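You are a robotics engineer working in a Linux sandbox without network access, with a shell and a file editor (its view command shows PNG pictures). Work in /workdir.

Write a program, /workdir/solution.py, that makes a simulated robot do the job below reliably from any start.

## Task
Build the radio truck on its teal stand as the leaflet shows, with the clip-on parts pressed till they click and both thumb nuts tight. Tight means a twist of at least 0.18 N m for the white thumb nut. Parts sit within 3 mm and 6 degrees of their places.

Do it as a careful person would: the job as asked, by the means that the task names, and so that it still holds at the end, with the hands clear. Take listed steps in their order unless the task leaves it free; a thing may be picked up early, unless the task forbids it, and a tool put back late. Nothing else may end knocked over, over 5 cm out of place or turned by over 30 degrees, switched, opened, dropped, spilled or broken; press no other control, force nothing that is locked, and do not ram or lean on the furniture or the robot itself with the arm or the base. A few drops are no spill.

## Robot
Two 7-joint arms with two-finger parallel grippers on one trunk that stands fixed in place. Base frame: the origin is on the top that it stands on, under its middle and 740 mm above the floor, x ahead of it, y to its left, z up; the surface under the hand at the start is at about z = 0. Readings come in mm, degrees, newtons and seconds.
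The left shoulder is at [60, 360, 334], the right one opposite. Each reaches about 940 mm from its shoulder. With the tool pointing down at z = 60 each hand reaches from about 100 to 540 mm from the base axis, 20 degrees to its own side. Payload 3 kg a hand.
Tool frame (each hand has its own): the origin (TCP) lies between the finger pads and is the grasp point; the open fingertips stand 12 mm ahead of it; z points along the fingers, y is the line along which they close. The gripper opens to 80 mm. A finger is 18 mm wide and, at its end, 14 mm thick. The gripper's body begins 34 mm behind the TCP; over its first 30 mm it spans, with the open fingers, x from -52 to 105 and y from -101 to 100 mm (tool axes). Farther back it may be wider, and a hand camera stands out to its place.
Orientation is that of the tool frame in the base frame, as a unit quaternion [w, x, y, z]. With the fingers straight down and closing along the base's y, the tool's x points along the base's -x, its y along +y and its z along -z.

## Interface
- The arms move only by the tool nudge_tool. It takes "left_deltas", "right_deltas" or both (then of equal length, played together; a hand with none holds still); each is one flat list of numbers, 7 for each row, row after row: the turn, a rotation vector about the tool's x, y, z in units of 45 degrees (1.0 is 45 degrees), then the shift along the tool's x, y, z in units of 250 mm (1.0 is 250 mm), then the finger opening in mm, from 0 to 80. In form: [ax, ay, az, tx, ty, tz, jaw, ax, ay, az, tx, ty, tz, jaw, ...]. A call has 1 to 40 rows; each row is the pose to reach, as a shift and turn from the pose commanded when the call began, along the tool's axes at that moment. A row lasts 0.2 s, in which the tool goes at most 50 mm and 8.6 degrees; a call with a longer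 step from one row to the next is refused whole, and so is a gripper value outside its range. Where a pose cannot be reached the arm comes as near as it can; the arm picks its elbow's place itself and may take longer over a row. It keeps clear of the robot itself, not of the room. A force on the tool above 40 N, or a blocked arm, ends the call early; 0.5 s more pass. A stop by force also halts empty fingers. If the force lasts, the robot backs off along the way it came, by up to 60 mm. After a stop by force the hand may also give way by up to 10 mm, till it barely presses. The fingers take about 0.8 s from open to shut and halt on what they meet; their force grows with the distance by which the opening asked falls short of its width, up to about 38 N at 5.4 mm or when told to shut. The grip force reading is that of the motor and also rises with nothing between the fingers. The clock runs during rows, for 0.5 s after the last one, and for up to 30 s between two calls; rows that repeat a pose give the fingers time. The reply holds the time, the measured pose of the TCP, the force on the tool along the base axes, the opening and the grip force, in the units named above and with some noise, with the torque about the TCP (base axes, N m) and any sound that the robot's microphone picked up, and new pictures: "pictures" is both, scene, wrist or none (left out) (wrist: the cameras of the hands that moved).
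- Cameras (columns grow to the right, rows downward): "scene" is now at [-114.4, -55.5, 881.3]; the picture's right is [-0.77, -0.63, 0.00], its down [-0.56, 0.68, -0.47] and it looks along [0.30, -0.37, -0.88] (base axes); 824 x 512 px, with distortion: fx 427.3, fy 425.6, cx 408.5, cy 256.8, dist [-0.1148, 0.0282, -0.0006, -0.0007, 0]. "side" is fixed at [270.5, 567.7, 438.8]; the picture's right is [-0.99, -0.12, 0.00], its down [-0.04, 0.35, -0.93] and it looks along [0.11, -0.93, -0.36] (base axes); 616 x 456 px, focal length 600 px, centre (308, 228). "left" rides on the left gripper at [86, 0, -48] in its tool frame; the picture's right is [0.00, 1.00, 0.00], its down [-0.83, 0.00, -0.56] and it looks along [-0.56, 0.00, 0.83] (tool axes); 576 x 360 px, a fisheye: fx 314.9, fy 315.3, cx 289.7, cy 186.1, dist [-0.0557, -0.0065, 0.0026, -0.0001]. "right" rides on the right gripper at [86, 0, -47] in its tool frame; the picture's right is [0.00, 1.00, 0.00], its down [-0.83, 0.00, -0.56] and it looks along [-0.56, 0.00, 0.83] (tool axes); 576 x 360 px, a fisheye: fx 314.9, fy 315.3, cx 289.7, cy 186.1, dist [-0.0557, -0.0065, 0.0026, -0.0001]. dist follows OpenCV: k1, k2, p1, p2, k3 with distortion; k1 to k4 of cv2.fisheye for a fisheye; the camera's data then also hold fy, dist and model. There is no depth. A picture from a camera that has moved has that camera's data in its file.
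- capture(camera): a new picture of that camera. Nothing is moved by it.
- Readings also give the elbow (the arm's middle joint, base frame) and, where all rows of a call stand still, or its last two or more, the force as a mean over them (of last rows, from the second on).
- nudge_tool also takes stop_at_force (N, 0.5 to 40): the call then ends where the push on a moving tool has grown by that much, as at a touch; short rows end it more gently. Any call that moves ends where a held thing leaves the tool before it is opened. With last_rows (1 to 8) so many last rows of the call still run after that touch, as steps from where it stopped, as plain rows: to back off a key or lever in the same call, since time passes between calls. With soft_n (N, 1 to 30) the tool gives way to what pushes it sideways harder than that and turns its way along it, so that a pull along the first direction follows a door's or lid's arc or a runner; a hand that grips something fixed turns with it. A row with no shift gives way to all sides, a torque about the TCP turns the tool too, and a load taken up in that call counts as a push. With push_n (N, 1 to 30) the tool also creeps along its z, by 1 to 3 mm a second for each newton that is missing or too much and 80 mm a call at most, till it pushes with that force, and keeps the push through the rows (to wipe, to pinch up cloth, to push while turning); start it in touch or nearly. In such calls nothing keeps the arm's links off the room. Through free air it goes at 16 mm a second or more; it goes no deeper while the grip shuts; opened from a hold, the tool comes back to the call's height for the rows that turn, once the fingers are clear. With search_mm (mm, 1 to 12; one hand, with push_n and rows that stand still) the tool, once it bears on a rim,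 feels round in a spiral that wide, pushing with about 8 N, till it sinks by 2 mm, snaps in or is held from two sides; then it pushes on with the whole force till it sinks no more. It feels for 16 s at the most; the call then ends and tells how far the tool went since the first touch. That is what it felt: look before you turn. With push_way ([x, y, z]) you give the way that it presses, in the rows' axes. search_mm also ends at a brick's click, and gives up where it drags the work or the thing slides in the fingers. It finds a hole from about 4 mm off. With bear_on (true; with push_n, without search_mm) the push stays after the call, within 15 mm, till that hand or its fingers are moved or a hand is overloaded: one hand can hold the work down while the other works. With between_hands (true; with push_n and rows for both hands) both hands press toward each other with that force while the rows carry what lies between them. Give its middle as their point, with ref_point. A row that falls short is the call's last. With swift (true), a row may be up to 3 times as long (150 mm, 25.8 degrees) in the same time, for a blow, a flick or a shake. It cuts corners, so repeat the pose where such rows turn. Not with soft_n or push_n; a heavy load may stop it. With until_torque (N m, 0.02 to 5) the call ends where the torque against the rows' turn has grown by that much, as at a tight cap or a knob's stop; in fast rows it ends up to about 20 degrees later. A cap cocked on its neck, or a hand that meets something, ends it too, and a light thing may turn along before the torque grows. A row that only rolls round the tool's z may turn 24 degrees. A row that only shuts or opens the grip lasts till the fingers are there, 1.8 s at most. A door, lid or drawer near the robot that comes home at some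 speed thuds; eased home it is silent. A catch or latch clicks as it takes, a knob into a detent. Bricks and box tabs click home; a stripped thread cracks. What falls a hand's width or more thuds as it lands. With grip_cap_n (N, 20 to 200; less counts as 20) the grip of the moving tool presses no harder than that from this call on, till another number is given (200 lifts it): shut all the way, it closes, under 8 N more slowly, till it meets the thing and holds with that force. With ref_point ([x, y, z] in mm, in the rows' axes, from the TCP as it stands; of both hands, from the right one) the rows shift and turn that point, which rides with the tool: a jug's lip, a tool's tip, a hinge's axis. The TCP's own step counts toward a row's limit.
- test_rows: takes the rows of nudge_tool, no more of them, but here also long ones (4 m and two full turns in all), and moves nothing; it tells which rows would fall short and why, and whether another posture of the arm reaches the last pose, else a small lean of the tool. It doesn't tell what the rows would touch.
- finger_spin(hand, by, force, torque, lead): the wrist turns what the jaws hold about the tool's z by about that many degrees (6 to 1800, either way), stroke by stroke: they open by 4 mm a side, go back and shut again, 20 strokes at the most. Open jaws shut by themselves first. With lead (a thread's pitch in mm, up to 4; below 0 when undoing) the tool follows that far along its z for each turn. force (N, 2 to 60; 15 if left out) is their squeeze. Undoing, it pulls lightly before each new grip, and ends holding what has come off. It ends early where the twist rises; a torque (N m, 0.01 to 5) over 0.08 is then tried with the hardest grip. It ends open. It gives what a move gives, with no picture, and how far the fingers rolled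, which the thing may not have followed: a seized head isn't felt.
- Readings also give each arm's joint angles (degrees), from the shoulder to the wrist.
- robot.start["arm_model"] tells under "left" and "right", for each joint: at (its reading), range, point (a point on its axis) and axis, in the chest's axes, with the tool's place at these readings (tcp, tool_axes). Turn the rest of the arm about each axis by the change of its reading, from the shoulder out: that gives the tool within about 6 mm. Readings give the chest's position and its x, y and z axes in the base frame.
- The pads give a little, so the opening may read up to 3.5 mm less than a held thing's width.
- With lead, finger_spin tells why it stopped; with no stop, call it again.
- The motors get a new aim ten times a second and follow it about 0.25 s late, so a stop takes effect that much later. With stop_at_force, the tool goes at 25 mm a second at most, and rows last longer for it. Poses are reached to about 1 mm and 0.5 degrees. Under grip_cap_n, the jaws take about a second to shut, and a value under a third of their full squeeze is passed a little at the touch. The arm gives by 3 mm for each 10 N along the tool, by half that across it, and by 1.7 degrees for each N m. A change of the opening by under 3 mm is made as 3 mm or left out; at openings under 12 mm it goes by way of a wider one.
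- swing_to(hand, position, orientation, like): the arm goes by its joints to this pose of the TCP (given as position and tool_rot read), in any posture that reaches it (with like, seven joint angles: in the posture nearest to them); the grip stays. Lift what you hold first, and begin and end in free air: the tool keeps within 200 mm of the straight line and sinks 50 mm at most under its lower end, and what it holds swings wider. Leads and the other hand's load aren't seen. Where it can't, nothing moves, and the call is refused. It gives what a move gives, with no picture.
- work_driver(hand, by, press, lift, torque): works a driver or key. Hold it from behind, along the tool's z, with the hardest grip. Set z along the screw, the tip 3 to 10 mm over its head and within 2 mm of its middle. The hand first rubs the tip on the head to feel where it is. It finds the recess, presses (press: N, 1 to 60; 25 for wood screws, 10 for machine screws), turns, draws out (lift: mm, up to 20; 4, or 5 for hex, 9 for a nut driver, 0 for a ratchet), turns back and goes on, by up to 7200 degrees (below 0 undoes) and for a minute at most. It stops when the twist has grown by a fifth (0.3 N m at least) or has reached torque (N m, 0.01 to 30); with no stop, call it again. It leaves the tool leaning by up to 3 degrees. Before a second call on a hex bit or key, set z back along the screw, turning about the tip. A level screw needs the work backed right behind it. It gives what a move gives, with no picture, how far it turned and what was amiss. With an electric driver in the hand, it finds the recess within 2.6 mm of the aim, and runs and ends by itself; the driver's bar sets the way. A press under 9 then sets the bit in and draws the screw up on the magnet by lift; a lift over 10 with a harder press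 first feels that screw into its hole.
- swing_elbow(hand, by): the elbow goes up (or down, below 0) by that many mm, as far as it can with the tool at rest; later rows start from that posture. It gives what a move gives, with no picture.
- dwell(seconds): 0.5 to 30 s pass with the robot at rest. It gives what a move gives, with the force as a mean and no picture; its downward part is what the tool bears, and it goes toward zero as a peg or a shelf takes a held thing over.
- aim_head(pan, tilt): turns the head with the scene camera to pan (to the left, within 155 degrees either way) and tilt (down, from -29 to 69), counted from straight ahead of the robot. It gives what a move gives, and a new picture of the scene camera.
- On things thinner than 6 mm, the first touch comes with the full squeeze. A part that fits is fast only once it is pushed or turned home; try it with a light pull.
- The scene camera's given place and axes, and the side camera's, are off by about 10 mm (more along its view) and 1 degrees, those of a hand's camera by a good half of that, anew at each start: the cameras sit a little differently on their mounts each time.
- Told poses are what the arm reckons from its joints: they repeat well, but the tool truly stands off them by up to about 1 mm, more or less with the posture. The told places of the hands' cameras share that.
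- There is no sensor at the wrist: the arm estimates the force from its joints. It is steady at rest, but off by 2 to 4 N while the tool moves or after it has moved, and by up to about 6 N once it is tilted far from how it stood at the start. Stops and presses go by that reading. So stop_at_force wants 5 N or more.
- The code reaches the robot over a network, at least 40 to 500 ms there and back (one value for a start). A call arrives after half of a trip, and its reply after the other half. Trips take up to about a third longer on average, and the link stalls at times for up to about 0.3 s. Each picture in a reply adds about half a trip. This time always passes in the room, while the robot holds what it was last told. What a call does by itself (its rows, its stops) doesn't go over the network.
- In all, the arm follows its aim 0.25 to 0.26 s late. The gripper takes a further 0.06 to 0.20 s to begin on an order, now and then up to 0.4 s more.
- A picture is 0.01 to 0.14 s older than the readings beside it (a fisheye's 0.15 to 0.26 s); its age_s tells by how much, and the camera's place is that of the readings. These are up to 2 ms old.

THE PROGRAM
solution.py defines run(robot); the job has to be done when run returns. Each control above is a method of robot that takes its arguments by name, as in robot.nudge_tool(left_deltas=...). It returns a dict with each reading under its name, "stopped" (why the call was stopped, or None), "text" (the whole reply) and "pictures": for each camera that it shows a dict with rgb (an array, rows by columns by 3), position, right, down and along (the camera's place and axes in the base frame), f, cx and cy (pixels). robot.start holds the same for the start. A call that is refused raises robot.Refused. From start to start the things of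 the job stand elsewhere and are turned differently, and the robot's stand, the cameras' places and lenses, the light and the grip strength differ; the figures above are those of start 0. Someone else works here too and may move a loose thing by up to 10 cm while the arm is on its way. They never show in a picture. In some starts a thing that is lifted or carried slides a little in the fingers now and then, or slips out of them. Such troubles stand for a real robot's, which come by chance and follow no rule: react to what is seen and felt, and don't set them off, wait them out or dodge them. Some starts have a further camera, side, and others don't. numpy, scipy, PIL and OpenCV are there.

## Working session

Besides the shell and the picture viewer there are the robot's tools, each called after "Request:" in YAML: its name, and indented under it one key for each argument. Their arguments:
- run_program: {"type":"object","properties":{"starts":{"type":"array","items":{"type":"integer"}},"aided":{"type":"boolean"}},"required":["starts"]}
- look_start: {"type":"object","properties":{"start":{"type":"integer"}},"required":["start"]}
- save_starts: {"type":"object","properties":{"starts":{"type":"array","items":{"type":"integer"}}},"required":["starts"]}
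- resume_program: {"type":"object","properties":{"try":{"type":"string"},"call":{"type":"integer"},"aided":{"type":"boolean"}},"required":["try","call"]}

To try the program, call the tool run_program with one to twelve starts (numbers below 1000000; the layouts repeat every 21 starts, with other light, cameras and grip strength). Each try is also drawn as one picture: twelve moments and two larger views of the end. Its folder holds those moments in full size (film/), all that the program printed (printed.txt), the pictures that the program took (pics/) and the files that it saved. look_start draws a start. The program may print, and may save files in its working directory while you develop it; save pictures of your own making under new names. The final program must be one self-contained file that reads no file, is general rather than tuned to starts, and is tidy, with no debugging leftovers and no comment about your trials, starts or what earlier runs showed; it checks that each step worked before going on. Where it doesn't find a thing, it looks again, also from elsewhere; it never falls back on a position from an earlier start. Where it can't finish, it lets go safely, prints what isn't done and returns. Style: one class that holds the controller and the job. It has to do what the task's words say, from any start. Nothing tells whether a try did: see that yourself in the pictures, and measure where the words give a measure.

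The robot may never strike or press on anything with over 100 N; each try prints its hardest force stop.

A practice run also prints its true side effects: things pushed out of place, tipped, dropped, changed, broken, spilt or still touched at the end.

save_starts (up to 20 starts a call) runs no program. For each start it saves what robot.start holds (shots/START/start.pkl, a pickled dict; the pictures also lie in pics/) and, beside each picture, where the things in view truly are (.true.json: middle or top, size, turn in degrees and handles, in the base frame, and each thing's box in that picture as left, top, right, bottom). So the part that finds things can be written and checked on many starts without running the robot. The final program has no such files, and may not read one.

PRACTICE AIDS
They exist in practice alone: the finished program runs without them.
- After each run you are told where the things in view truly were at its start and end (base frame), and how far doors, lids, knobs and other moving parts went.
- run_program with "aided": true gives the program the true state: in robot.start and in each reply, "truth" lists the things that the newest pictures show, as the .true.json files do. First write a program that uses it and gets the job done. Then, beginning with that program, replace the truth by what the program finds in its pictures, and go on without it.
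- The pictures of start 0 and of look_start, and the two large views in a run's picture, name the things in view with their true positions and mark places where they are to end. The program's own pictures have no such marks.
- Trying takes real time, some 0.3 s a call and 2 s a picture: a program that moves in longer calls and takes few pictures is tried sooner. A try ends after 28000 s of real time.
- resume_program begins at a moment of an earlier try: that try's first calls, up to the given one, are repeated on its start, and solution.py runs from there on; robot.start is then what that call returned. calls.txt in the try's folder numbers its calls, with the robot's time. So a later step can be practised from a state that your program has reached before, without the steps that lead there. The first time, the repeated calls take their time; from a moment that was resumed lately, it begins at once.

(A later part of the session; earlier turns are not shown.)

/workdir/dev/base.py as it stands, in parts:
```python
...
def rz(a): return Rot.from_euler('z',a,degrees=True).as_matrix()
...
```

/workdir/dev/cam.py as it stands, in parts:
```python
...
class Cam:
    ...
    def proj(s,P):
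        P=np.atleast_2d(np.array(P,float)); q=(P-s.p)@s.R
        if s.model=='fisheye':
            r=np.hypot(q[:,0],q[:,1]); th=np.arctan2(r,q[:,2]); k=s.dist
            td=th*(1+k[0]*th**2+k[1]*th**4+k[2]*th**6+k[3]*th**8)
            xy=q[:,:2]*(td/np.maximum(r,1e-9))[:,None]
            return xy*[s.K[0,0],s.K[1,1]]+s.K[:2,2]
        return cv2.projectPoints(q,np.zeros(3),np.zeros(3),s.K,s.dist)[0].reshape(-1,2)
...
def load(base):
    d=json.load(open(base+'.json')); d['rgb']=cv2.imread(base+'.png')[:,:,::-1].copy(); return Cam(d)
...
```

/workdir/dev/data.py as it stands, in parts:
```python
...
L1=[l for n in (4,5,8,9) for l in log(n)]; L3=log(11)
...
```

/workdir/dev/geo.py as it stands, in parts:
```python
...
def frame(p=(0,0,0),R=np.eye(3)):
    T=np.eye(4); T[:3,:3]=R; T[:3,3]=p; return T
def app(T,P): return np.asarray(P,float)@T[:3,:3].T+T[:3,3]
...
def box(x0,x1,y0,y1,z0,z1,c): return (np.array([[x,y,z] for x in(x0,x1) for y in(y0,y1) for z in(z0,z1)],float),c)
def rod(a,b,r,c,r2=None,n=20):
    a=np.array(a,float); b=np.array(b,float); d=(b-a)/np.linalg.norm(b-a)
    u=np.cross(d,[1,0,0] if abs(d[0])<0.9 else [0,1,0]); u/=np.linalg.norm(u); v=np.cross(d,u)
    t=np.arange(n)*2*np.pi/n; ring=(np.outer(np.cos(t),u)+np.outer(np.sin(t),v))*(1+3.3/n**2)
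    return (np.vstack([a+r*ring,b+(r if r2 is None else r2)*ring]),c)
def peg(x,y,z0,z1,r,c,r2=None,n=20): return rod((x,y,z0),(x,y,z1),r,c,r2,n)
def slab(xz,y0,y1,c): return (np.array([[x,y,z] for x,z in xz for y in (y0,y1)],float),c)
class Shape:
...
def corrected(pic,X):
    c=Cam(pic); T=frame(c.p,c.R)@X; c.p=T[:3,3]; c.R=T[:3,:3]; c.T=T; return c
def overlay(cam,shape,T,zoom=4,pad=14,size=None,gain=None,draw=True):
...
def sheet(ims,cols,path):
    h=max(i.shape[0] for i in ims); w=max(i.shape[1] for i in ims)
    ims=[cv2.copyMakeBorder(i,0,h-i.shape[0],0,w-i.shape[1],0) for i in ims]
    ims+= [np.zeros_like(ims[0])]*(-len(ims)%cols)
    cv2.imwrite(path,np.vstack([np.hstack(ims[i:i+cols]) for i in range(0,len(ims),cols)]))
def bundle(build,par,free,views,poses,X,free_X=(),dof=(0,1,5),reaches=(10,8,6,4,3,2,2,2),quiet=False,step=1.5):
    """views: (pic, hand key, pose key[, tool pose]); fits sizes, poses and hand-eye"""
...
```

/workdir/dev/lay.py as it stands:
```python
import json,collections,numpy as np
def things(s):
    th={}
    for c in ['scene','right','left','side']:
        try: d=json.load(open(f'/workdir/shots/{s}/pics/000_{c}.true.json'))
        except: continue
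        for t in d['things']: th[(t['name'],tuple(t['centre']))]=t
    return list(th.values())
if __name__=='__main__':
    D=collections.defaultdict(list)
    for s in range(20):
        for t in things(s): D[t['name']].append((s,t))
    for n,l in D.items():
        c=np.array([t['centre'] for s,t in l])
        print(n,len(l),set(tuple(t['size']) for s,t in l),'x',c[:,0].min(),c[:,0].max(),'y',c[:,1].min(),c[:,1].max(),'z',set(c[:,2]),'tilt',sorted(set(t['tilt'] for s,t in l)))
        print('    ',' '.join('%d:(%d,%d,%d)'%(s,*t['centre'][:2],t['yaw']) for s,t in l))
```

View /workdir/m1.png

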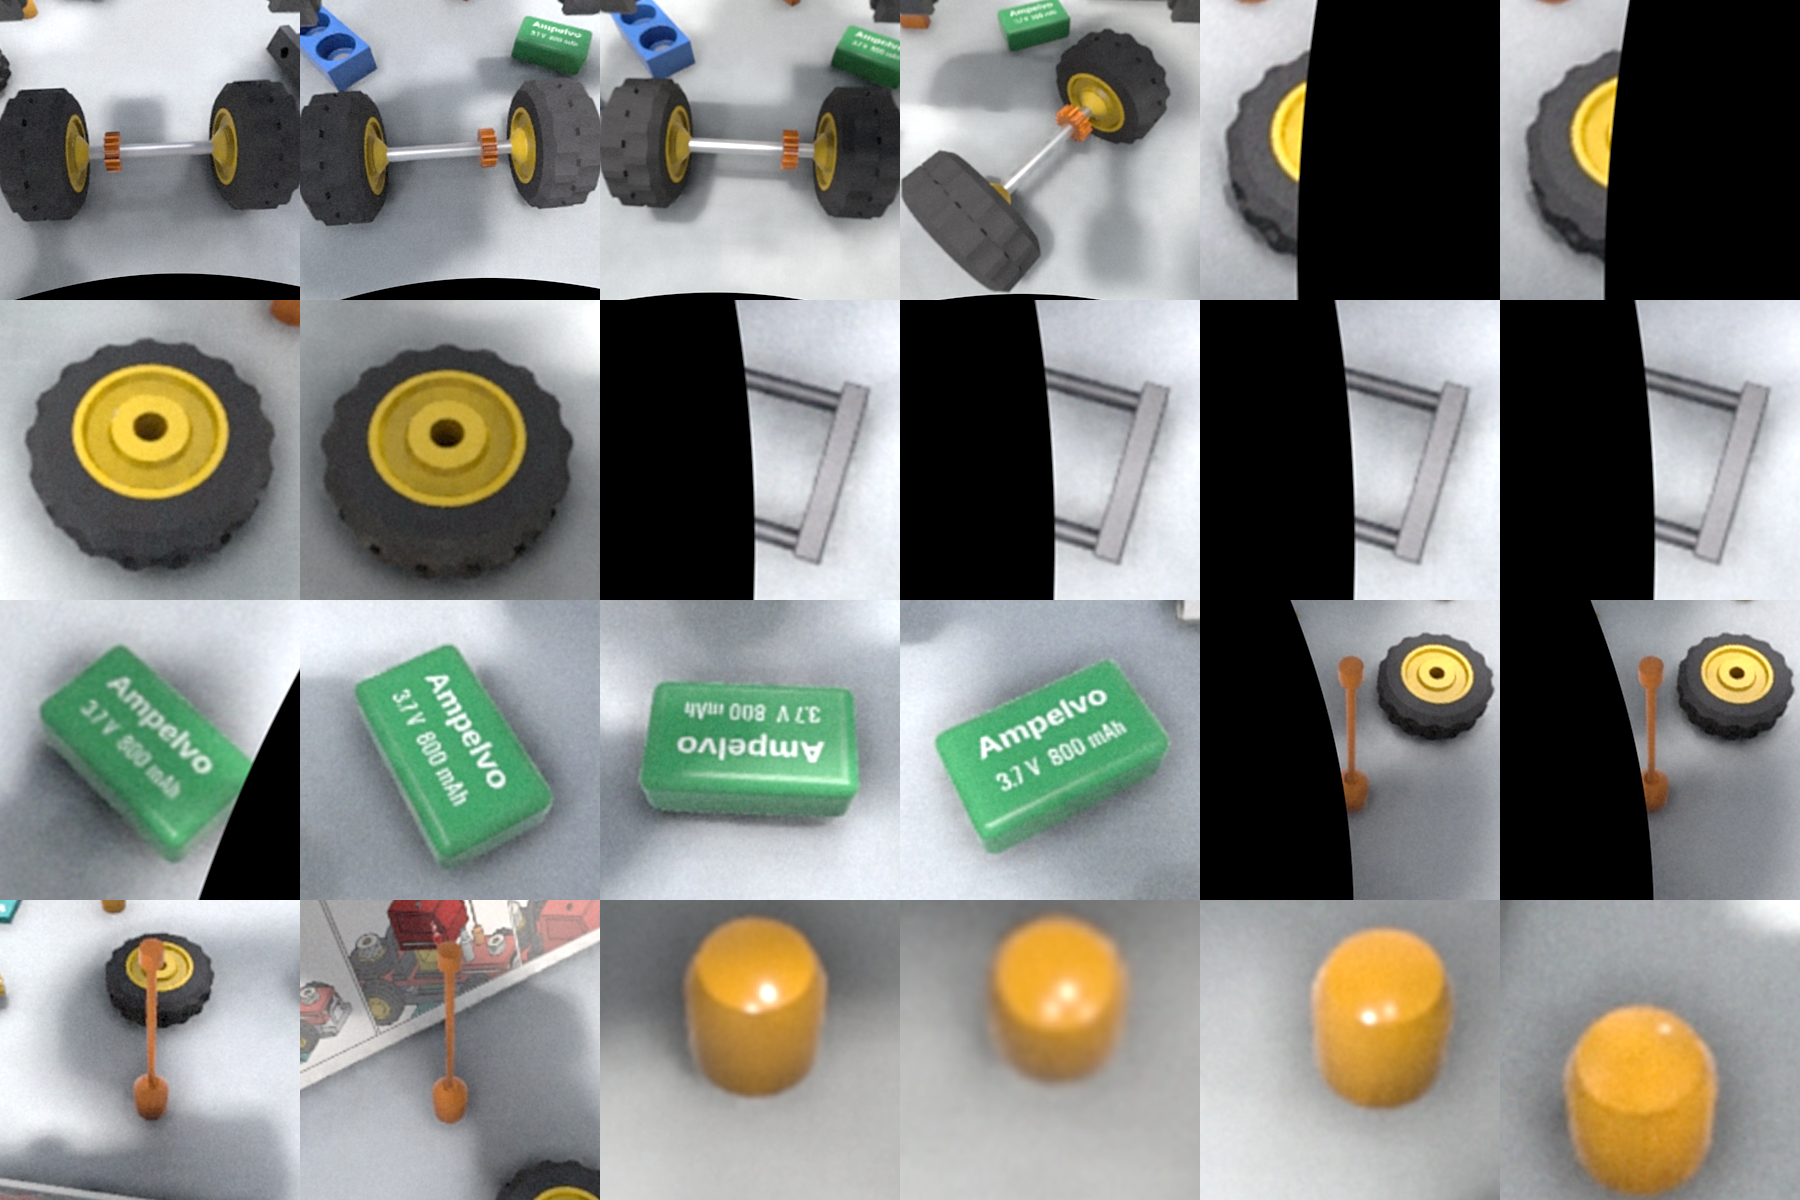

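```bash
cd /workdir/dev; cat > models.py <<'EOF'
from geo import *
class P(dict):
    __getattr__=dict.__getitem__
def ydisc(y0,y1,r,c,z=0,x=0,r2=None,n=20): return rod((x,y0,z),(x,y1,z),r,c,r2,n)
def bumper(p):
    p=P(p); return [box(-p.a,p.a,-p.b,p.b,0,p.h,'black'),box(-p.x,-p.a,-p.B,p.B,p.z0,p.H,'black')]+[box(-p.x-.4,-p.x+1,s*p.l0,s*p.l1,p.lz0,p.lz1,'red') for s in(-1,1)]
def bull(p):
    p=P(p); return [box(-p.a,p.a,-p.b,p.b,0,p.h,'chrome'),box(p.a,p.x,-p.B,p.B,p.z0,p.H,'chrome')]+[peg(p.hx,s*p.hy,p.H,p.hz-2,p.r,'chrome') for s in(-1,1)]+[ydisc(-p.hy+2,p.hy-2,p.r,'chrome',p.hz,p.hx)]+[peg(p.ox,s*p.oy,-.2,1,p.orad,'hole') for s in(-1,1)]
def seat(p):
    p=P(p); return [box(-p.a,p.a,-p.b,p.b,0,p.h,'yellow'),slab([(p.x0,p.h),(p.x1,p.h),(p.x3,p.H),(p.x2,p.H)],-p.B,p.B,'yellow')]
def motor(p):
    p=P(p); return [box(-p.a,p.a,-p.b,p.b,0,p.h,'grey'),ydisc(p.y1,p.y2,p.r,'chrome',p.z),ydisc(p.y0,p.y1,p.r,'blue',p.z),ydisc(p.y3,p.y4,p.g,'brass',p.z)]
def receiver(p):
    p=P(p); return [box(-p.a,p.a,-p.b,p.b,0,p.h,'blue')]+[box(-p.c,p.c,p.y+k*p.d-p.w,p.y+k*p.d+p.w,p.h-1,p.h+.2,'black') for k in(-1.5,-.5,.5,1.5)]
def battery(p):
    p=P(p); return [box(-p.a,p.a,-p.b,p.b,0,p.h,'green')]
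def exhaust(p):
    p=P(p); return [peg(0,0,0,p.h,p.r,'chrome'),peg(0,0,p.h,p.h2,p.r,'chrome',p.r2),peg(0,0,p.h2,p.H,p.r2,'chrome')]
def nut(p):
    p=P(p); return [peg(0,0,0,p.h,p.r,'white',n=24),peg(0,0,1,p.h+.1,p.r2,'brass'),peg(0,0,1,p.h+.2,p.r3,'hole')]
def wheel(p):
    p=P(p); return [peg(0,0,p.z0,p.z1,p.r,'black',n=32),peg(0,0,0,p.z0,p.rs,'black',p.r,n=32),peg(0,0,p.z1,p.h,p.r,'black',p.rs,n=32),peg(0,0,1,p.h1,p.r1,'yellow',n=32),peg(0,0,1,p.h2,p.r3,'hole')]
def aerial(p):
    p=P(p); return [peg(0,0,0,p.h,p.r,'orange'),peg(0,0,p.h,p.h1,p.r1,'orange'),peg(0,0,p.h1,p.H,p.r2,'orange')]
def beacon(p):
    p=P(p); return [peg(0,0,0,p.h,p.r,'amber'),peg(0,0,p.h,p.H,p.r,'amber',p.r2)]
def axle(p,gear=False):
    p=P(p); S=[ydisc(-p.y0,p.y0,p.r,'chrome',p.z)]
    for s in(-1,1): S+=[ydisc(s*p.y2,s*p.y3,p.R,'black',p.z,n=32),ydisc(s*p.y1,s*p.y2,p.rs,'black',p.z,r2=p.R,n=32),ydisc(s*p.y3,s*p.y4,p.R,'black',p.z,r2=p.rs,n=32),ydisc(s*(p.y1-.3),s*(p.y4+.3),p.rr,'yellow',p.z,n=32),ydisc(s*p.y0,s*p.y1,p.c0,'yellow',p.z,r2=p.c1)]
    if gear: S+=[ydisc(p.g0,p.g1,p.g,'orange',p.z)]
    return S
def geared(p): return axle(p,True)
def roll(p):
    p=P(p); return [box(-p.a,p.a,-p.b,p.b,0,p.h,'black')]+[peg(0,s*p.y,p.h,p.z-3,p.r,'black') for s in(-1,1)]+[ydisc(-p.y+3,p.y-3,p.r,'black',p.z)]
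def cab(p):
    p=P(p); return [slab([(-p.a,0),(p.a,0),(p.a,p.h1),(p.x,p.H),(-p.a,p.H)],-p.b,p.b,'red')]+[peg(p.sx,s*p.sy,p.H,p.sz,p.sr,'black') for s in(-1,1)]+[box(p.s0,p.s1,-p.b-.2,p.b+.2,p.sz0,p.sz1,'white')]
def chassis(p):
    p=P(p); S=[box(-p.a,p.a,-p.b,p.b,0,p.h,'grey')]
    for s in(-1,1):
        S+=[peg(s*p.px,0,p.h,p.pz,p.pr,'steel'),peg(p.mx,s*p.my,p.h,p.sz,p.sr,'stud'),peg(p.rx,s*p.ry,p.h,p.sz,p.sr,'stud'),box(-p.lx,p.lx,s*p.ly,s*p.b,p.h,p.lz,'grey'),
            box(p.t0,p.t1,s*p.ty,s*p.tY,p.h,p.tz,'grey')]
        for t in(-1,1): S+=[peg(s*p.bx,t*p.by,p.h,p.sz,p.sr,'stud')]+[box(s*p.cx+u*p.c0,s*p.cx+u*p.c1,t*p.cy,t*p.b,p.h,p.cz,'grey') for u in(-1,1)]
    S+=[box(p.t0,p.t0+p.tw,-p.tY,p.tY,p.h,p.tz,'grey'),box(p.t1-p.tw,p.t1,-p.tY,p.tY,p.h,p.tz,'grey'),peg(-p.hx,0,1,p.h+.1,p.r1,'hole'),peg(p.hx,0,1,p.h+.1,p.r2,'hole')]
    return S
def body(p):
    p=P(p); S=[box(p.x0,p.x1,-p.b,p.b,0,p.h,'red'),box(p.k0,p.k1,-p.kb,p.kb,p.h,p.kz,'black'),box(p.h0,p.x1,-p.hb,p.hb,p.h,p.H,'red'),peg(-p.hx,0,1,p.h+.1,p.hr,'hole'),peg(p.hx,0,1,p.H+.1,p.hr,'hole')]
    for s in(-1,1): S+=[peg(p.rx,s*p.ry,p.h,p.h+p.sh,p.sr,'stud'),peg(p.sx,s*p.sy,p.kz,p.kz+p.sh,p.sr,'stud'),peg(p.ex,s*p.ey,p.H,p.H+p.sh,p.sr,'stud')]
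    return S
PAR=dict(
 bumper=dict(a=8,b=26,h=10,x=17,B=29,z0=0,H=13,l0=16,l1=26,lz0=4,lz1=9),
 bull=dict(a=8,b=26,h=10,x=17,B=29,z0=0,H=13,hx=12.5,hy=17,hz=36,r=3,ox=0,oy=12,orad=3),
 seat=dict(a=13,b=17,h=9,x0=-13,x1=-6,x2=-15,x3=-9,H=33,B=17),
 motor=dict(a=9,b=13,h=4,y0=-13,y1=-8,y2=12,y3=13,y4=20,r=8,z=12,g=6),
 receiver=dict(a=11,b=16,h=16,c=7,y=0,d=6,w=1),
 battery=dict(a=23,b=13.5,h=17),
 exhaust=dict(h=26,h2=29,H=42,r=7,r2=4.5),
 nut=dict(h=14,r=13,r2=4.5,r3=3),
 wheel=dict(z0=3,z1=15,h=18,r=26.5,rs=22,h1=18.2,r1=16,h2=18.4,r3=3.5),
 aerial=dict(h=14,r=7,h1=84,r1=2,H=92,r2=4),
 beacon=dict(h=13,H=16,r=7,r2=6),
 axle=dict(y0=28,r=2.5,z=27.3,y1=33,y2=37,y3=50,y4=54,R=27,rs=22,rr=15,c0=4,c1=9,g0=16,g1=22,g=8),
 roll=dict(a=9,b=27,h=10,y=22,z=56,r=4),
 cab=dict(a=34,b=27,h1=22,x=20,H=48,sx=6,sy=16,sz=52,sr=2.7,s0=-32,s1=32,sz0=8,sz1=12),
 chassis=dict(a=118,b=26,h=7.5,px=90,pz=65,pr=3,mx=-58,my=7,sz=11.5,sr=2.7,rx=38,ry=9,lx=62,ly=23,lz=12,t0=-37,t1=17,ty=14.5,tY=17.5,tz=13,tw=3,bx=110,by=12,cx=74,c0=3,c1=9,cy=23,cz=22,hx=25,r1=5.3,r2=3.3),
 body=dict(x0=-116,x1=114,b=28,h=13.5,k0=-30,k1=32,kb=23,kz=18,h0=41,hb=28,H=32,hx=90,hr=3.6,rx=-48,ry=12,sh=4,sr=2.7,sx=-10,sy=9,ex=53,ey=16))
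import json,os
if os.path.exists('/workdir/dev/par.json'):
    for k,v in json.load(open('/workdir/dev/par.json')).items(): PAR[k].update({a:b for a,b in v.items() if a in PAR[k]})
def save(k,v):
    d=json.load(open('/workdir/dev/par.json')) if os.path.exists('/workdir/dev/par.json') else {}
    d[k]={a:round(float(b),2) for a,b in v.items()}; json.dump(d,open('/workdir/dev/par.json','w'))
EOF
cat > t_fit.py <<'EOF'
from data import *
import models as M, sys
from lay import things
def tp(s,name,build,par,R=None,near=None):
    ts=[t for t in things(s) if t['name']==name]
    t=ts[0] if near is None else min(ts,key=lambda t:np.hypot(*(np.array(t['centre'][:2])-near)))
    V=Shape(build(par)).V; c=(V.min(0)+V.max(0))/2; R=rz(t['yaw']) if R is None else R
    T=frame(np.array(t['centre'])-R@c,R); T[2,3]-=app(T,V)[:,2].min(); return T
def go(name,tag,T,free,dof=(0,1,5),L=None,build=None,n=4,size=(330,300),reaches=(12,10,8,6,4,3,2,2,2),keep=True,maxd=175):
    build=build or getattr(M,name); par=M.PAR[name]
    ls=[l for l in (L or L1) if l['tag']==tag]
    def good(l):
        c=corrected(l['pic'],X[l['key']]); uv=c.proj(T[:3,3])[0]; return abs(uv[0]-288)<230 and 20<uv[1]<330 and np.linalg.norm(c.p-T[:3,3])<maxd
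    ls=[l for l in ls if good(l)]
    views=[(l['pic'],l['key'],l['key']) for l in ls]; poses={l['key']:T.copy() for l in ls}
    print('==',name,len(ls))
    bundle(build,par,[],views,poses,X,dof=dof,reaches=reaches[:5],quiet=True)
    par=bundle(build,par,list(par) if free is None else free,views,poses,X,dof=dof,reaches=reaches[2:],step=1.)
    if keep: M.save(name,par)
    sh=Shape(build(par),1.); idx=np.unique(np.linspace(0,len(ls)-1,n).round().astype(int))
    return [overlay(corrected(ls[i]['pic'],X[ls[i]['key']]),sh,poses[ls[i]['key']],size=size) for i in idx]
def T1(truth,name,**k): return tp(1,truth,getattr(M,name),M.PAR[name],**k)
if __name__=='__main__':
    ims=[]
    ims+=go('bumper','bumper',T1('truck bumper','bumper'),None,n=5)
    ims+=go('seat','seat',T1('truck seat','seat'),None,n=5)
    ims+=go('motor','motor',T1('truck motor','motor'),None,n=5)
    ims+=go('receiver','receiver',T1('radio receiver','receiver'),None,n=2)
    ims+=go('battery','battery',T1('truck battery','battery'),None,n=3)
    sheet(ims,5,'../m1.png')
EOF
python t_fit.py
```

```text
== bumper 7
med px [0.65, 0.26, 0.5, 1.04, 0.29, 0.59, 0.76]
{'a': 7.93, 'b': 26.07, 'h': 12.41, 'x': 15.68, 'B': 28.87, 'z0': -1.39, 'H': 11.78, 'l0': 15.65, 'l1': 26.5, 'lz0': 1.15, 'lz1': 8.22}
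 pose right1 [ 333.52 -165.46    0.  ] [-0.82 -0.    0.  ]
 pose left1 [ 332.06 -165.42   -0.  ] [-0.55 -0.    0.  ]
== seat 4
med px [0.41, 0.43, 0.36, 0.85]
{'a': 12.83, 'b': 16.94, 'h': 11.48, 'x0': -12.45, 'x1': -4.53, 'x2': -14.78, 'x3': -9.13, 'H': 31.65, 'B': 16.51}
 pose right1 [243.92 -70.78   0.  ] [-95.64  -0.     0.  ]
== motor 6
med px [0.84, 1.22, 0.34, 0.24, 0.39, 0.77]
{'a': 8.57, 'b': 13.33, 'h': 4.96, 'y0': -12.69, 'y1': -7.7, 'y2': 11.55, 'y3': 11.57, 'y4': 19.57, 'r': 8.38, 'z': 10.96, 'g': 5.42}
 pose right1 [427.58  59.07  -0.  ] [22.92  0.    0.  ]
== receiver 4
med px [0.14, 0.23, 0.95, 0.35]
{'a': 10.68, 'b': 15.63, 'h': 16.05, 'c': 7.2, 'y': -0.21, 'd': 6.03, 'w': 1.1}
 pose right1 [215.02  16.89  -0.  ] [114.15   0.    -0.  ]
== battery 4
med px [0.26, 0.52, 0.45, 0.37]
{'a': 22.55, 'b': 13.01, 'h': 14.74}
 pose left1 [468.27 295.74  -0.  ] [-65.45   0.     0.  ]
```

View /workdir/m1.png

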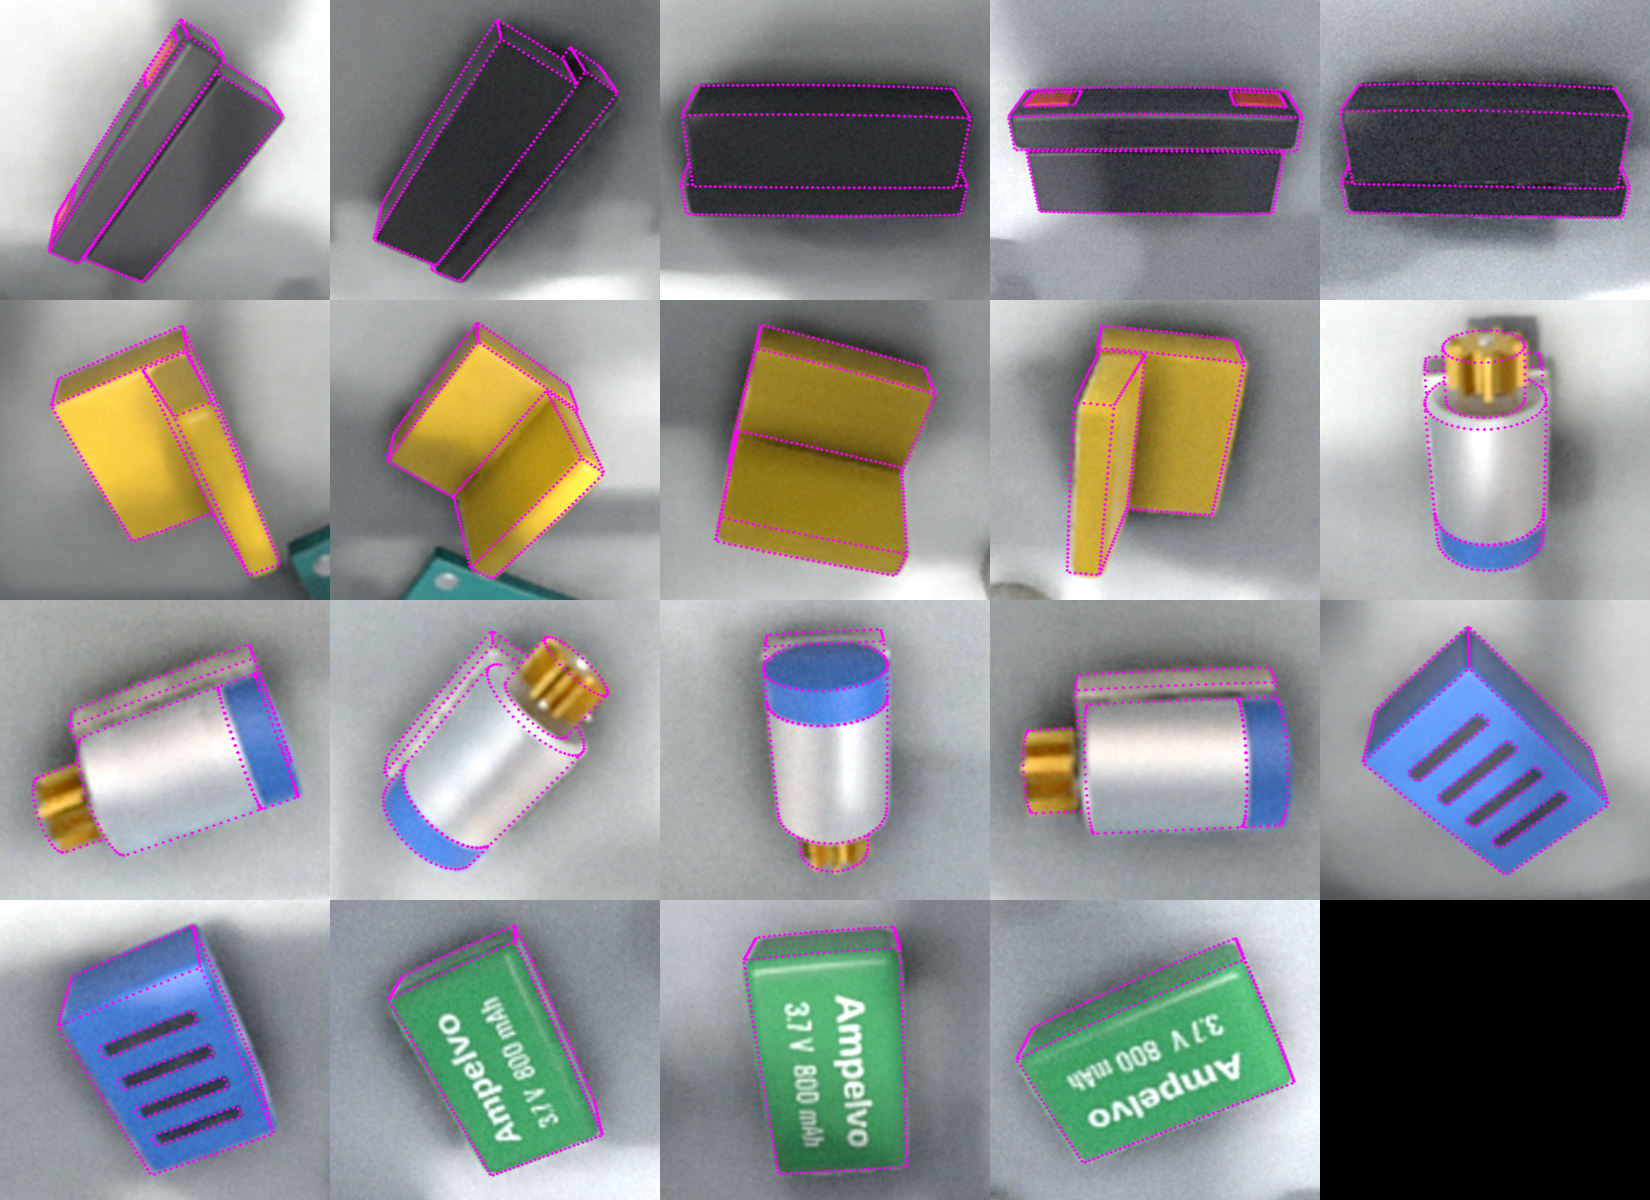

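```bash
cd /workdir/dev; cat > t_fit2.py <<'EOF'
from t_fit import *
ims=[]
ims+=go('bull','bull',T1('bull bar','bull',R=rz(-112)@ry(-90)),None,n=5,dof=(0,1,2,5))
ims+=go('exhaust','exhaust',T1('exhaust stack','exhaust',R=rz(124+180)@ry(90)),None,n=2)
ims+=go('nut','nut',T1('white thumb nut','nut',near=(182,-33)),None,n=1,dof=(0,1))
ims+=go('wheel','wheel',T1('spare wheel','wheel'),None,n=1,dof=(0,1))
ims+=go('beacon','beacon',frame((337,122,0)),None,n=1,dof=(0,1))
ims+=go('aerial','aerial',T1('truck aerial','aerial'),None,n=2,dof=(0,1),maxd=250)
ims+=go('axle','geared',T1('geared axle','axle'),None,n=3,build=M.geared,maxd=250)
ims+=go('roll','roll',tp(3,'roll bar',M.roll,M.PAR['roll'],R=rz(0)@ry(97)),[],n=2,L=L3,dof=(0,1,2,3,4,5),keep=False)
sheet(ims,5,'../m1.png')
print([t for t in things(3) if t['name']=='roll bar'])
EOF
python t_fit2.py
```

```text
== bull 8
med px [0.55, 0.23, 0.61, 0.44, 0.99, 0.36, 0.59, 0.61]
{'a': 11.18, 'b': 25.5, 'h': 10.09, 'x': 15.77, 'B': 29.34, 'z0': 0.05, 'H': 12.89, 'hx': 11.83, 'hy': 17.41, 'hz': 35.18, 'r': 2.57, 'ox': -0.22, 'oy': 12.06, 'orad': 3.23}
 pose right1 [427.45 -82.57   7.36] [-111.99  -90.      0.  ]
== exhaust 8
med px [0.66, 0.45, 0.5, 0.35, 1.04, 0.53, 0.54, 0.35]
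{'h': 26.46, 'h2': 29.07, 'H': 42.35, 'r': 6.94, 'r2': 5.13}
 pose right1 [284.8  143.31   7.06] [-57.85  90.     0.  ]
== nut 3
med px [1.05, 0.59, 0.43]
{'h': 13.27, 'r': 12.96, 'r2': 4.94, 'r3': 3.11}
 pose right1 [182.26 -33.62  -0.  ] [-31.   0.  -0.]
== wheel 3
med px [1.05, 0.37, 1.1]
{'z0': 3.47, 'z1': 14.11, 'h': 15.0, 'r': 27.02, 'rs': 26.2, 'h1': 18.11, 'r1': 16.35, 'h2': 18.13, 'r3': 3.62}
 pose right1 [403.53 152.87   0.  ] [-148.    0.   -0.]
== beacon 4
med px [0.84, 0.27, 0.28, 0.36]
{'h': 11.89, 'H': 15.28, 'r': 7.46, 'r2': 6.05}
 pose right1 [340.37 117.29   0.  ] [-0. -0.  0.]
== aerial 3
med px [0.37, 0.24, 0.34]
{'h': 17.39, 'r': 6.83, 'h1': 82.53, 'r1': 1.22, 'H': 90.75, 'r2': 2.83}
 pose left1 [468.35 158.37   0.  ] [-107.    0.   -0.]
== axle 6
med px [0.54, 0.47, 0.44, 0.31, 0.73, 0.45]
{'y0': 26.76, 'r': 3.01, 'z': 27.52, 'y1': 32.14, 'y2': 35.13, 'y3': 51.19, 'y4': 54.03, 'R': 27.76, 'rs': 23.91, 'rr': 16.94, 'c0': 3.13, 'c1': 9.23, 'g0': 14.43, 'g1': 19.18, 'g': 8.6}
 pose left1 [ 3.5859e+02  2.7895e+02 -2.1000e-01] [-129.53   -0.     -0.  ]
 pose right1 [ 3.6012e+02  2.7923e+02 -2.1000e-01] [-129.55    0.     -0.  ]
== roll 4
med px [0.83, 1.06, 0.67, 0.95]
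{}
 pose left3 [421.4  -49.7   11.56] [-179.37   82.11 -179.86]
[{'name': 'roll bar', 'centre': [452.0, -49.0, 6.0], 'size': [18.0, 54.0, 60.0], 'yaw': -119.0, 'tilt': 97, 'foot_top_z': [-6.0, 19.0], 'box': [193, 258, 234, 280]}]/workdir/dev/t_fit2.py:3: UserWarning: Gimbal lock detected. Setting third angle to zero since it is not possible to uniquely determine all angles.
  ims+=go('bull','bull',T1('bull bar','bull',R=rz(-112)@ry(-90)),None,n=5,dof=(0,1,2,5))
/workdir/dev/t_fit2.py:4: UserWarning: Gimbal lock detected. Setting third angle to zero since it is not possible to uniquely determine all angles.
  ims+=go('exhaust','exhaust',T1('exhaust stack','exhaust',R=rz(124+180)@ry(90)),None,n=2)
```

View /workdir/m1.png

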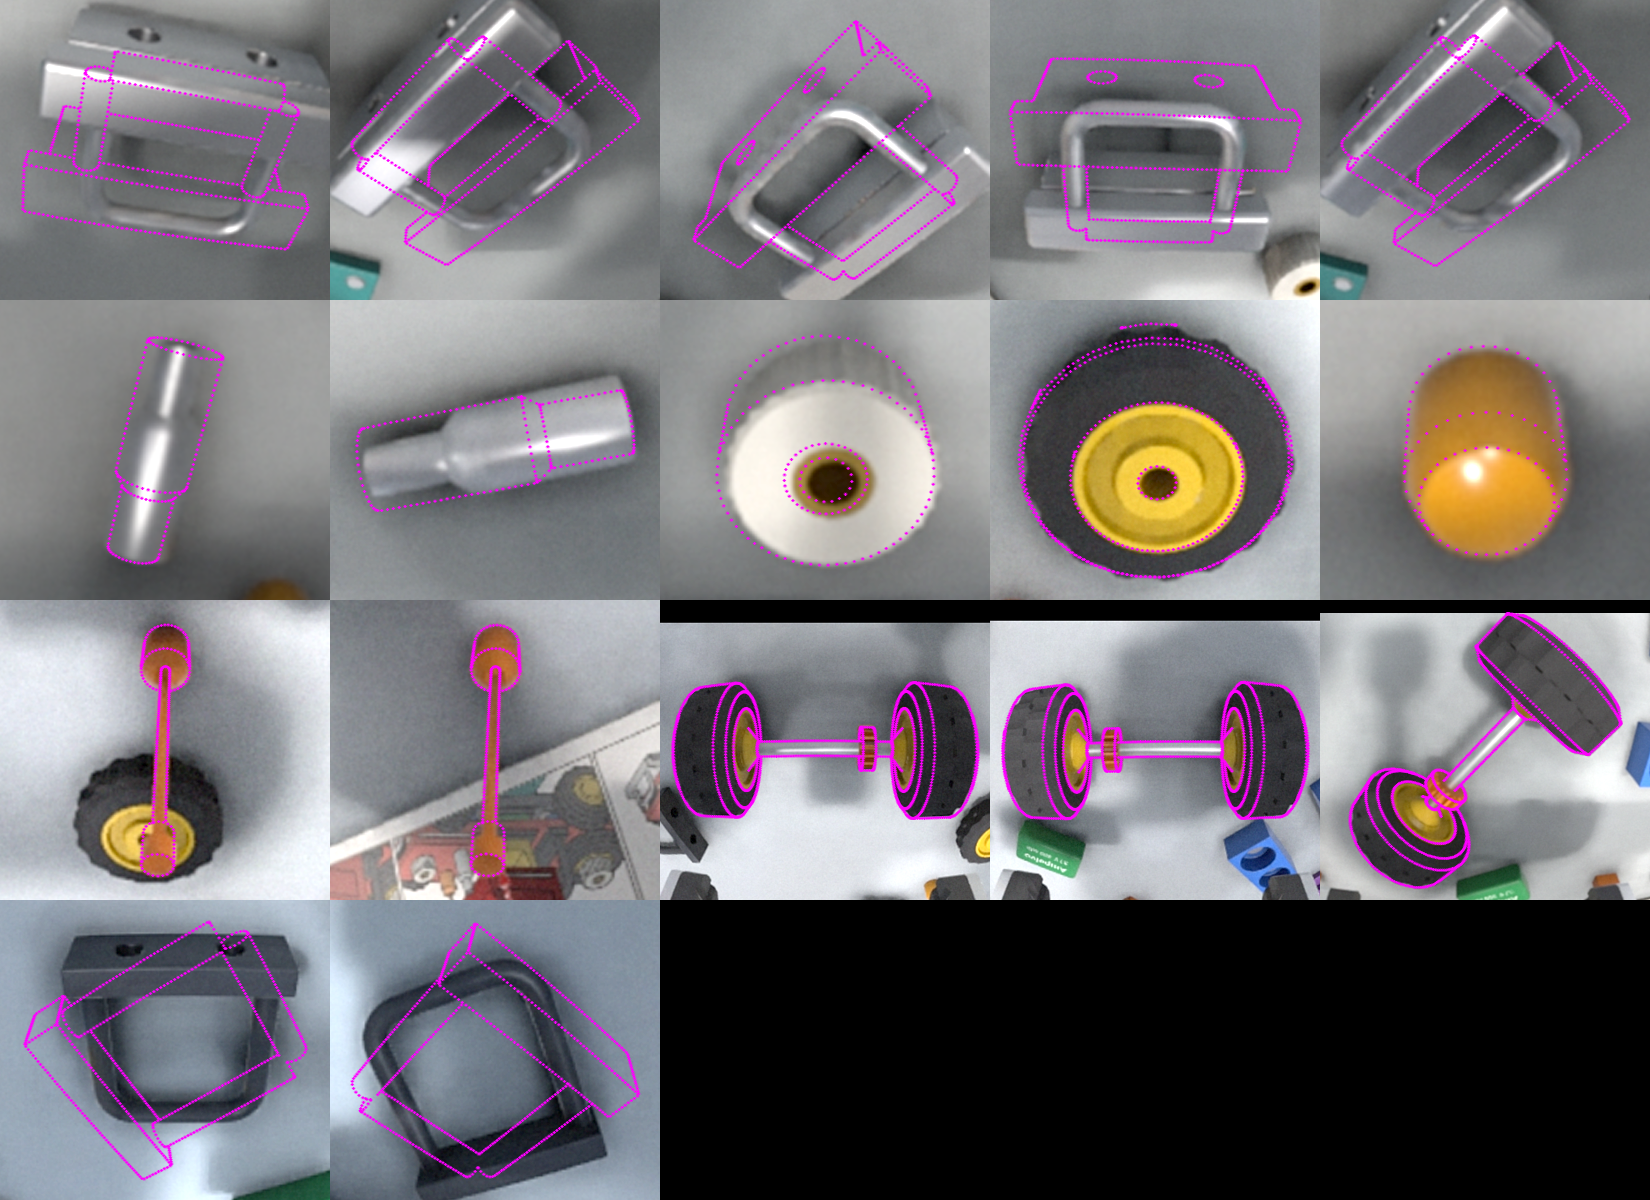

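```bash
cd /workdir/dev; python - <<'EOF'
import json
d=json.load(open('par.json')); d.pop('bull'); d.pop('exhaust'); json.dump(d,open('par.json','w'))
EOF
cat > t_fit2.py <<'EOF'
from t_fit import *
import warnings; warnings.simplefilter('ignore')
ims=[]
ims+=go('bull','bull',T1('bull bar','bull',R=rz(68)@ry(-90)),None,n=5,dof=(0,1,2,5))
ims+=go('exhaust','exhaust',T1('exhaust stack','exhaust',R=rz(124)@ry(90)),None,n=1)
ims+=go('roll','roll',tp(3,'roll bar',M.roll,M.PAR['roll'],R=rz(-119)@ry(97)),None,n=4,L=L3,dof=(0,1,2,3,4,5),keep=False)
sheet(ims,5,'../m1.png')
ls=[l for l in L1 if l['tag']=='cab']
ims=[top(l,frame((478,-312,0)),50,-70,70,-70,70,0.4) for l in ls[4:12]]
sheet(ims,4,'../m2.png')
EOF
python t_fit2.py
```

```text
== bull 8
med px [0.78, 0.88, 0.33, 0.53, 0.47, 0.53, 1.09, 0.43]
{'a': 8.87, 'b': 25.77, 'h': 8.09, 'x': 16.96, 'B': 28.35, 'z0': -0.77, 'H': 12.09, 'hx': 13.15, 'hy': 17.17, 'hz': 34.93, 'r': 2.45, 'ox': -0.01, 'oy': 11.92, 'orad': 3.09}
 pose right1 [442.14 -49.37   7.32] [ 67.64 -90.     0.  ]
== exhaust 8
med px [0.18, 0.25, 0.34, 0.31, 1.06, 0.44, 0.58, 0.26]
{'h': 26.45, 'h2': 28.83, 'H': 41.85, 'r': 6.95, 'r2': 4.13}
 pose right1 [307.4  108.79   7.06] [124.19  90.     0.  ]
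== roll 4
med px [0.31, 0.38, 1.18, 0.15]
{'a': 8.61, 'b': 26.71, 'h': 7.79, 'y': 21.92, 'z': 54.75, 'r': 3.22}
 pose left3 [465.18 -24.23   9.77] [ 60.41  83.56 179.41]
```

View /workdir/m1.png

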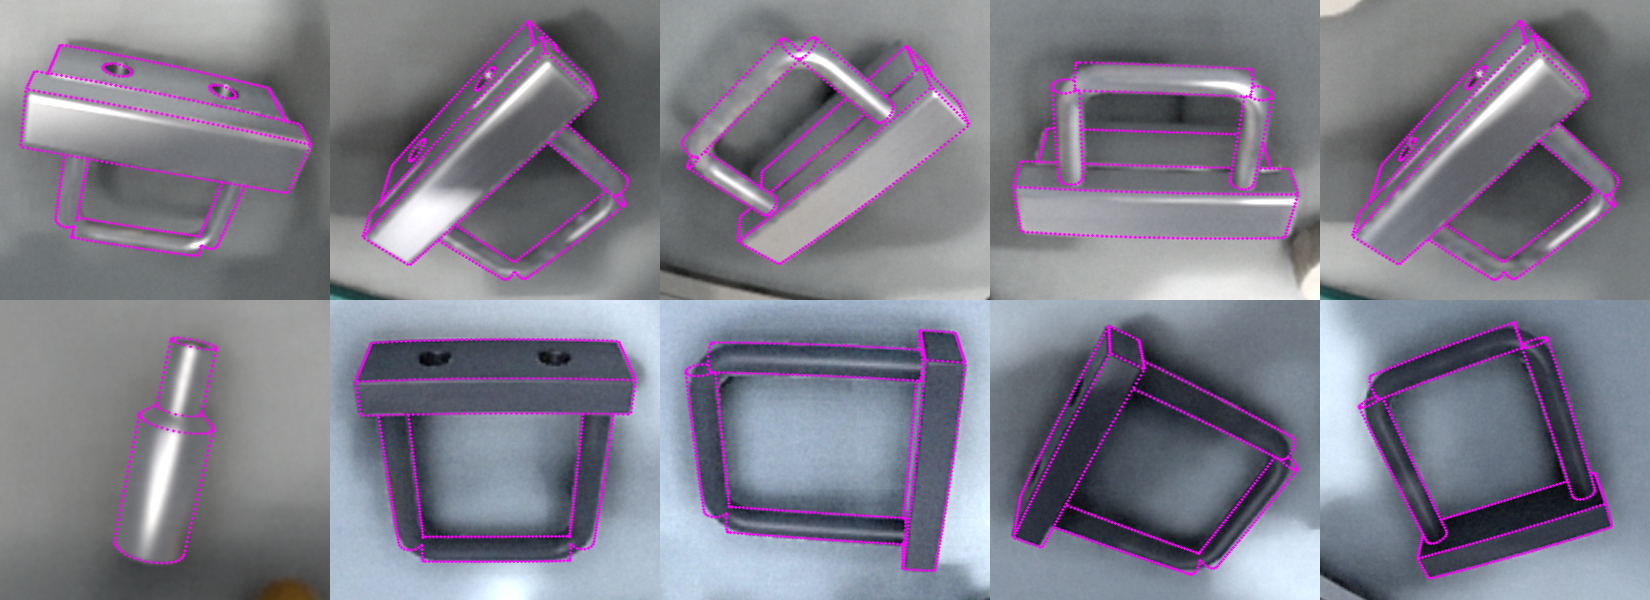

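View /workdir/m2.png

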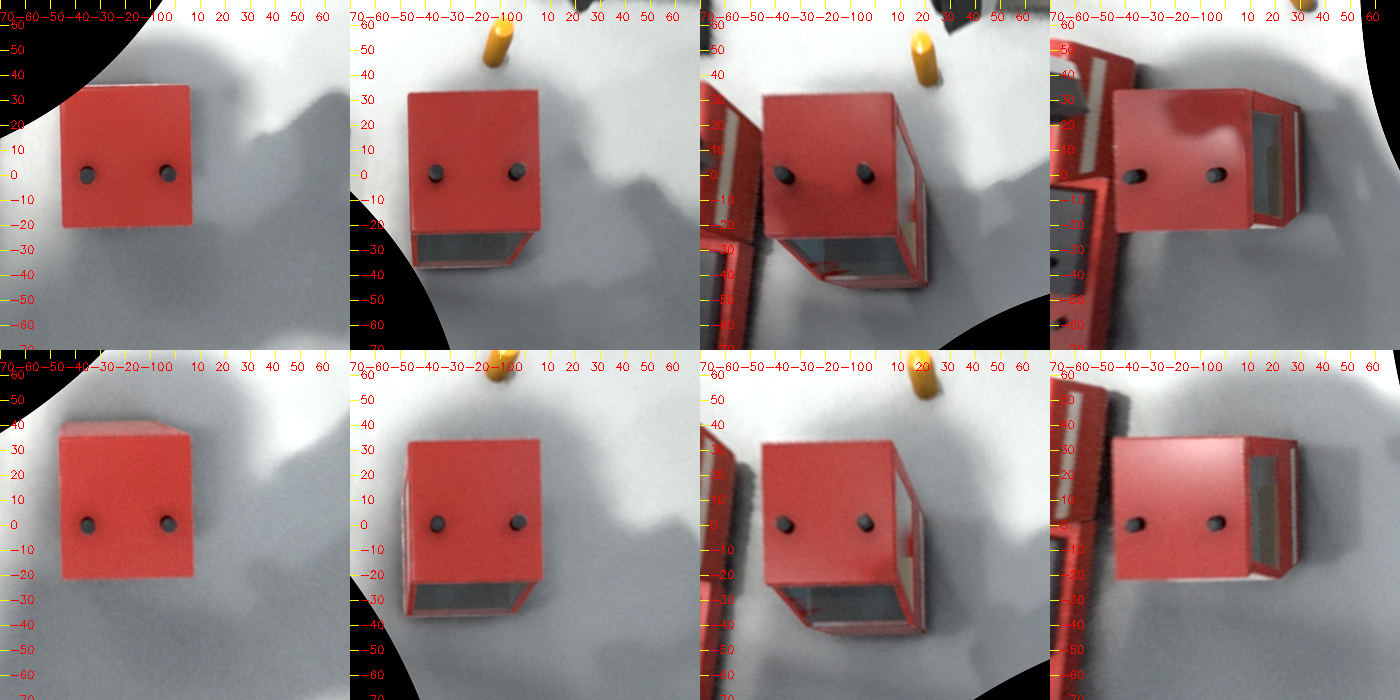

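```bash
cd /workdir/dev; cat > t_fit3.py <<'EOF'
from t_fit import *
import warnings; warnings.simplefilter('ignore')
M.PAR['cab'].update(b=26,x=21,sx=0,H=46,sz=50)
ims=go('cab','cab',frame((458,-312,0),rz(-89)),None,n=5)
sheet(ims,5,'../m1.png')
ims=go('chassis','chassis',frame((255,-206,0),rz(89)),None,n=6,L=L3,size=(800,400),maxd=260,dof=(0,1,2,3,4,5))
sheet(ims,2,'../m2.png')
ims=go('body','body',frame((352,-249,0),rz(-96)),None,n=6,L=L3,size=(800,400),maxd=260,dof=(0,1,2,3,4,5))
sheet(ims,2,'../m3.png')
EOF
python t_fit3.py
```

```text
== cab 6
med px [1.1, 0.37, 0.73, 0.22, 0.98, 0.32]
{'a': 34.73, 'b': 26.79, 'h1': 22.55, 'x': 23.25, 'H': 48.63, 'sx': 0.2, 'sy': 15.67, 'sz': 51.08, 'sr': 2.88, 's0': -33.63, 's1': 33.13, 'sz0': 8.21, 'sz1': 8.21}
 pose right1 [ 458.37 -311.62    0.  ] [-88.91  -0.    -0.  ]
== chassis 10
med px [0.6, 0.4, 0.36, 0.31, 0.63, 0.47, 0.88, 0.32, 0.25, 0.4]
{'a': 117.83, 'b': 25.85, 'h': 8.02, 'px': 89.98, 'pz': 64.26, 'pr': 2.84, 'mx': -57.61, 'my': 7.02, 'sz': 11.18, 'sr': 2.93, 'rx': 37.04, 'ry': 9.02, 'lx': 59.98, 'ly': 23.22, 'lz': 11.75, 't0': -35.38, 't1': 16.2, 'ty': 17.07, 'tY': 17.08, 'tz': 12.87, 'tw': 0.66, 'bx': 110.02, 'by': 12.0, 'cx': 72.0, 'c0': 3.49, 'c1': 12.02, 'cy': 23.08, 'cz': 27.74, 'hx': 24.94, 'r1': 5.26, 'r2': 3.29}
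 pose left3 [ 2.5412e+02 -2.0592e+02 -1.6000e-01] [8.946e+01 0.000e+00 8.000e-02]
== body 11
med px [0.48, 0.97, 0.42, 0.35, 0.35, 0.48, 0.38, 0.35, 0.37, 0.39, 0.68]
{'x0': -115.49, 'x1': 113.09, 'b': 27.56, 'h': 8.63, 'k0': -30.6, 'k1': 32.77, 'kb': 23.55, 'kz': 9.94, 'h0': 40.84, 'hb': 27.22, 'H': 25.47, 'hx': 89.82, 'hr': 3.68, 'rx': -47.86, 'ry': 11.95, 'sh': 3.58, 'sr': 2.8, 'sx': -9.56, 'sy': 9.41, 'ex': 53.24, 'ey': 15.95}
 pose left3 [ 351.14 -250.24    4.82] [-9.602e+01 -9.000e-02  2.100e-01]
```

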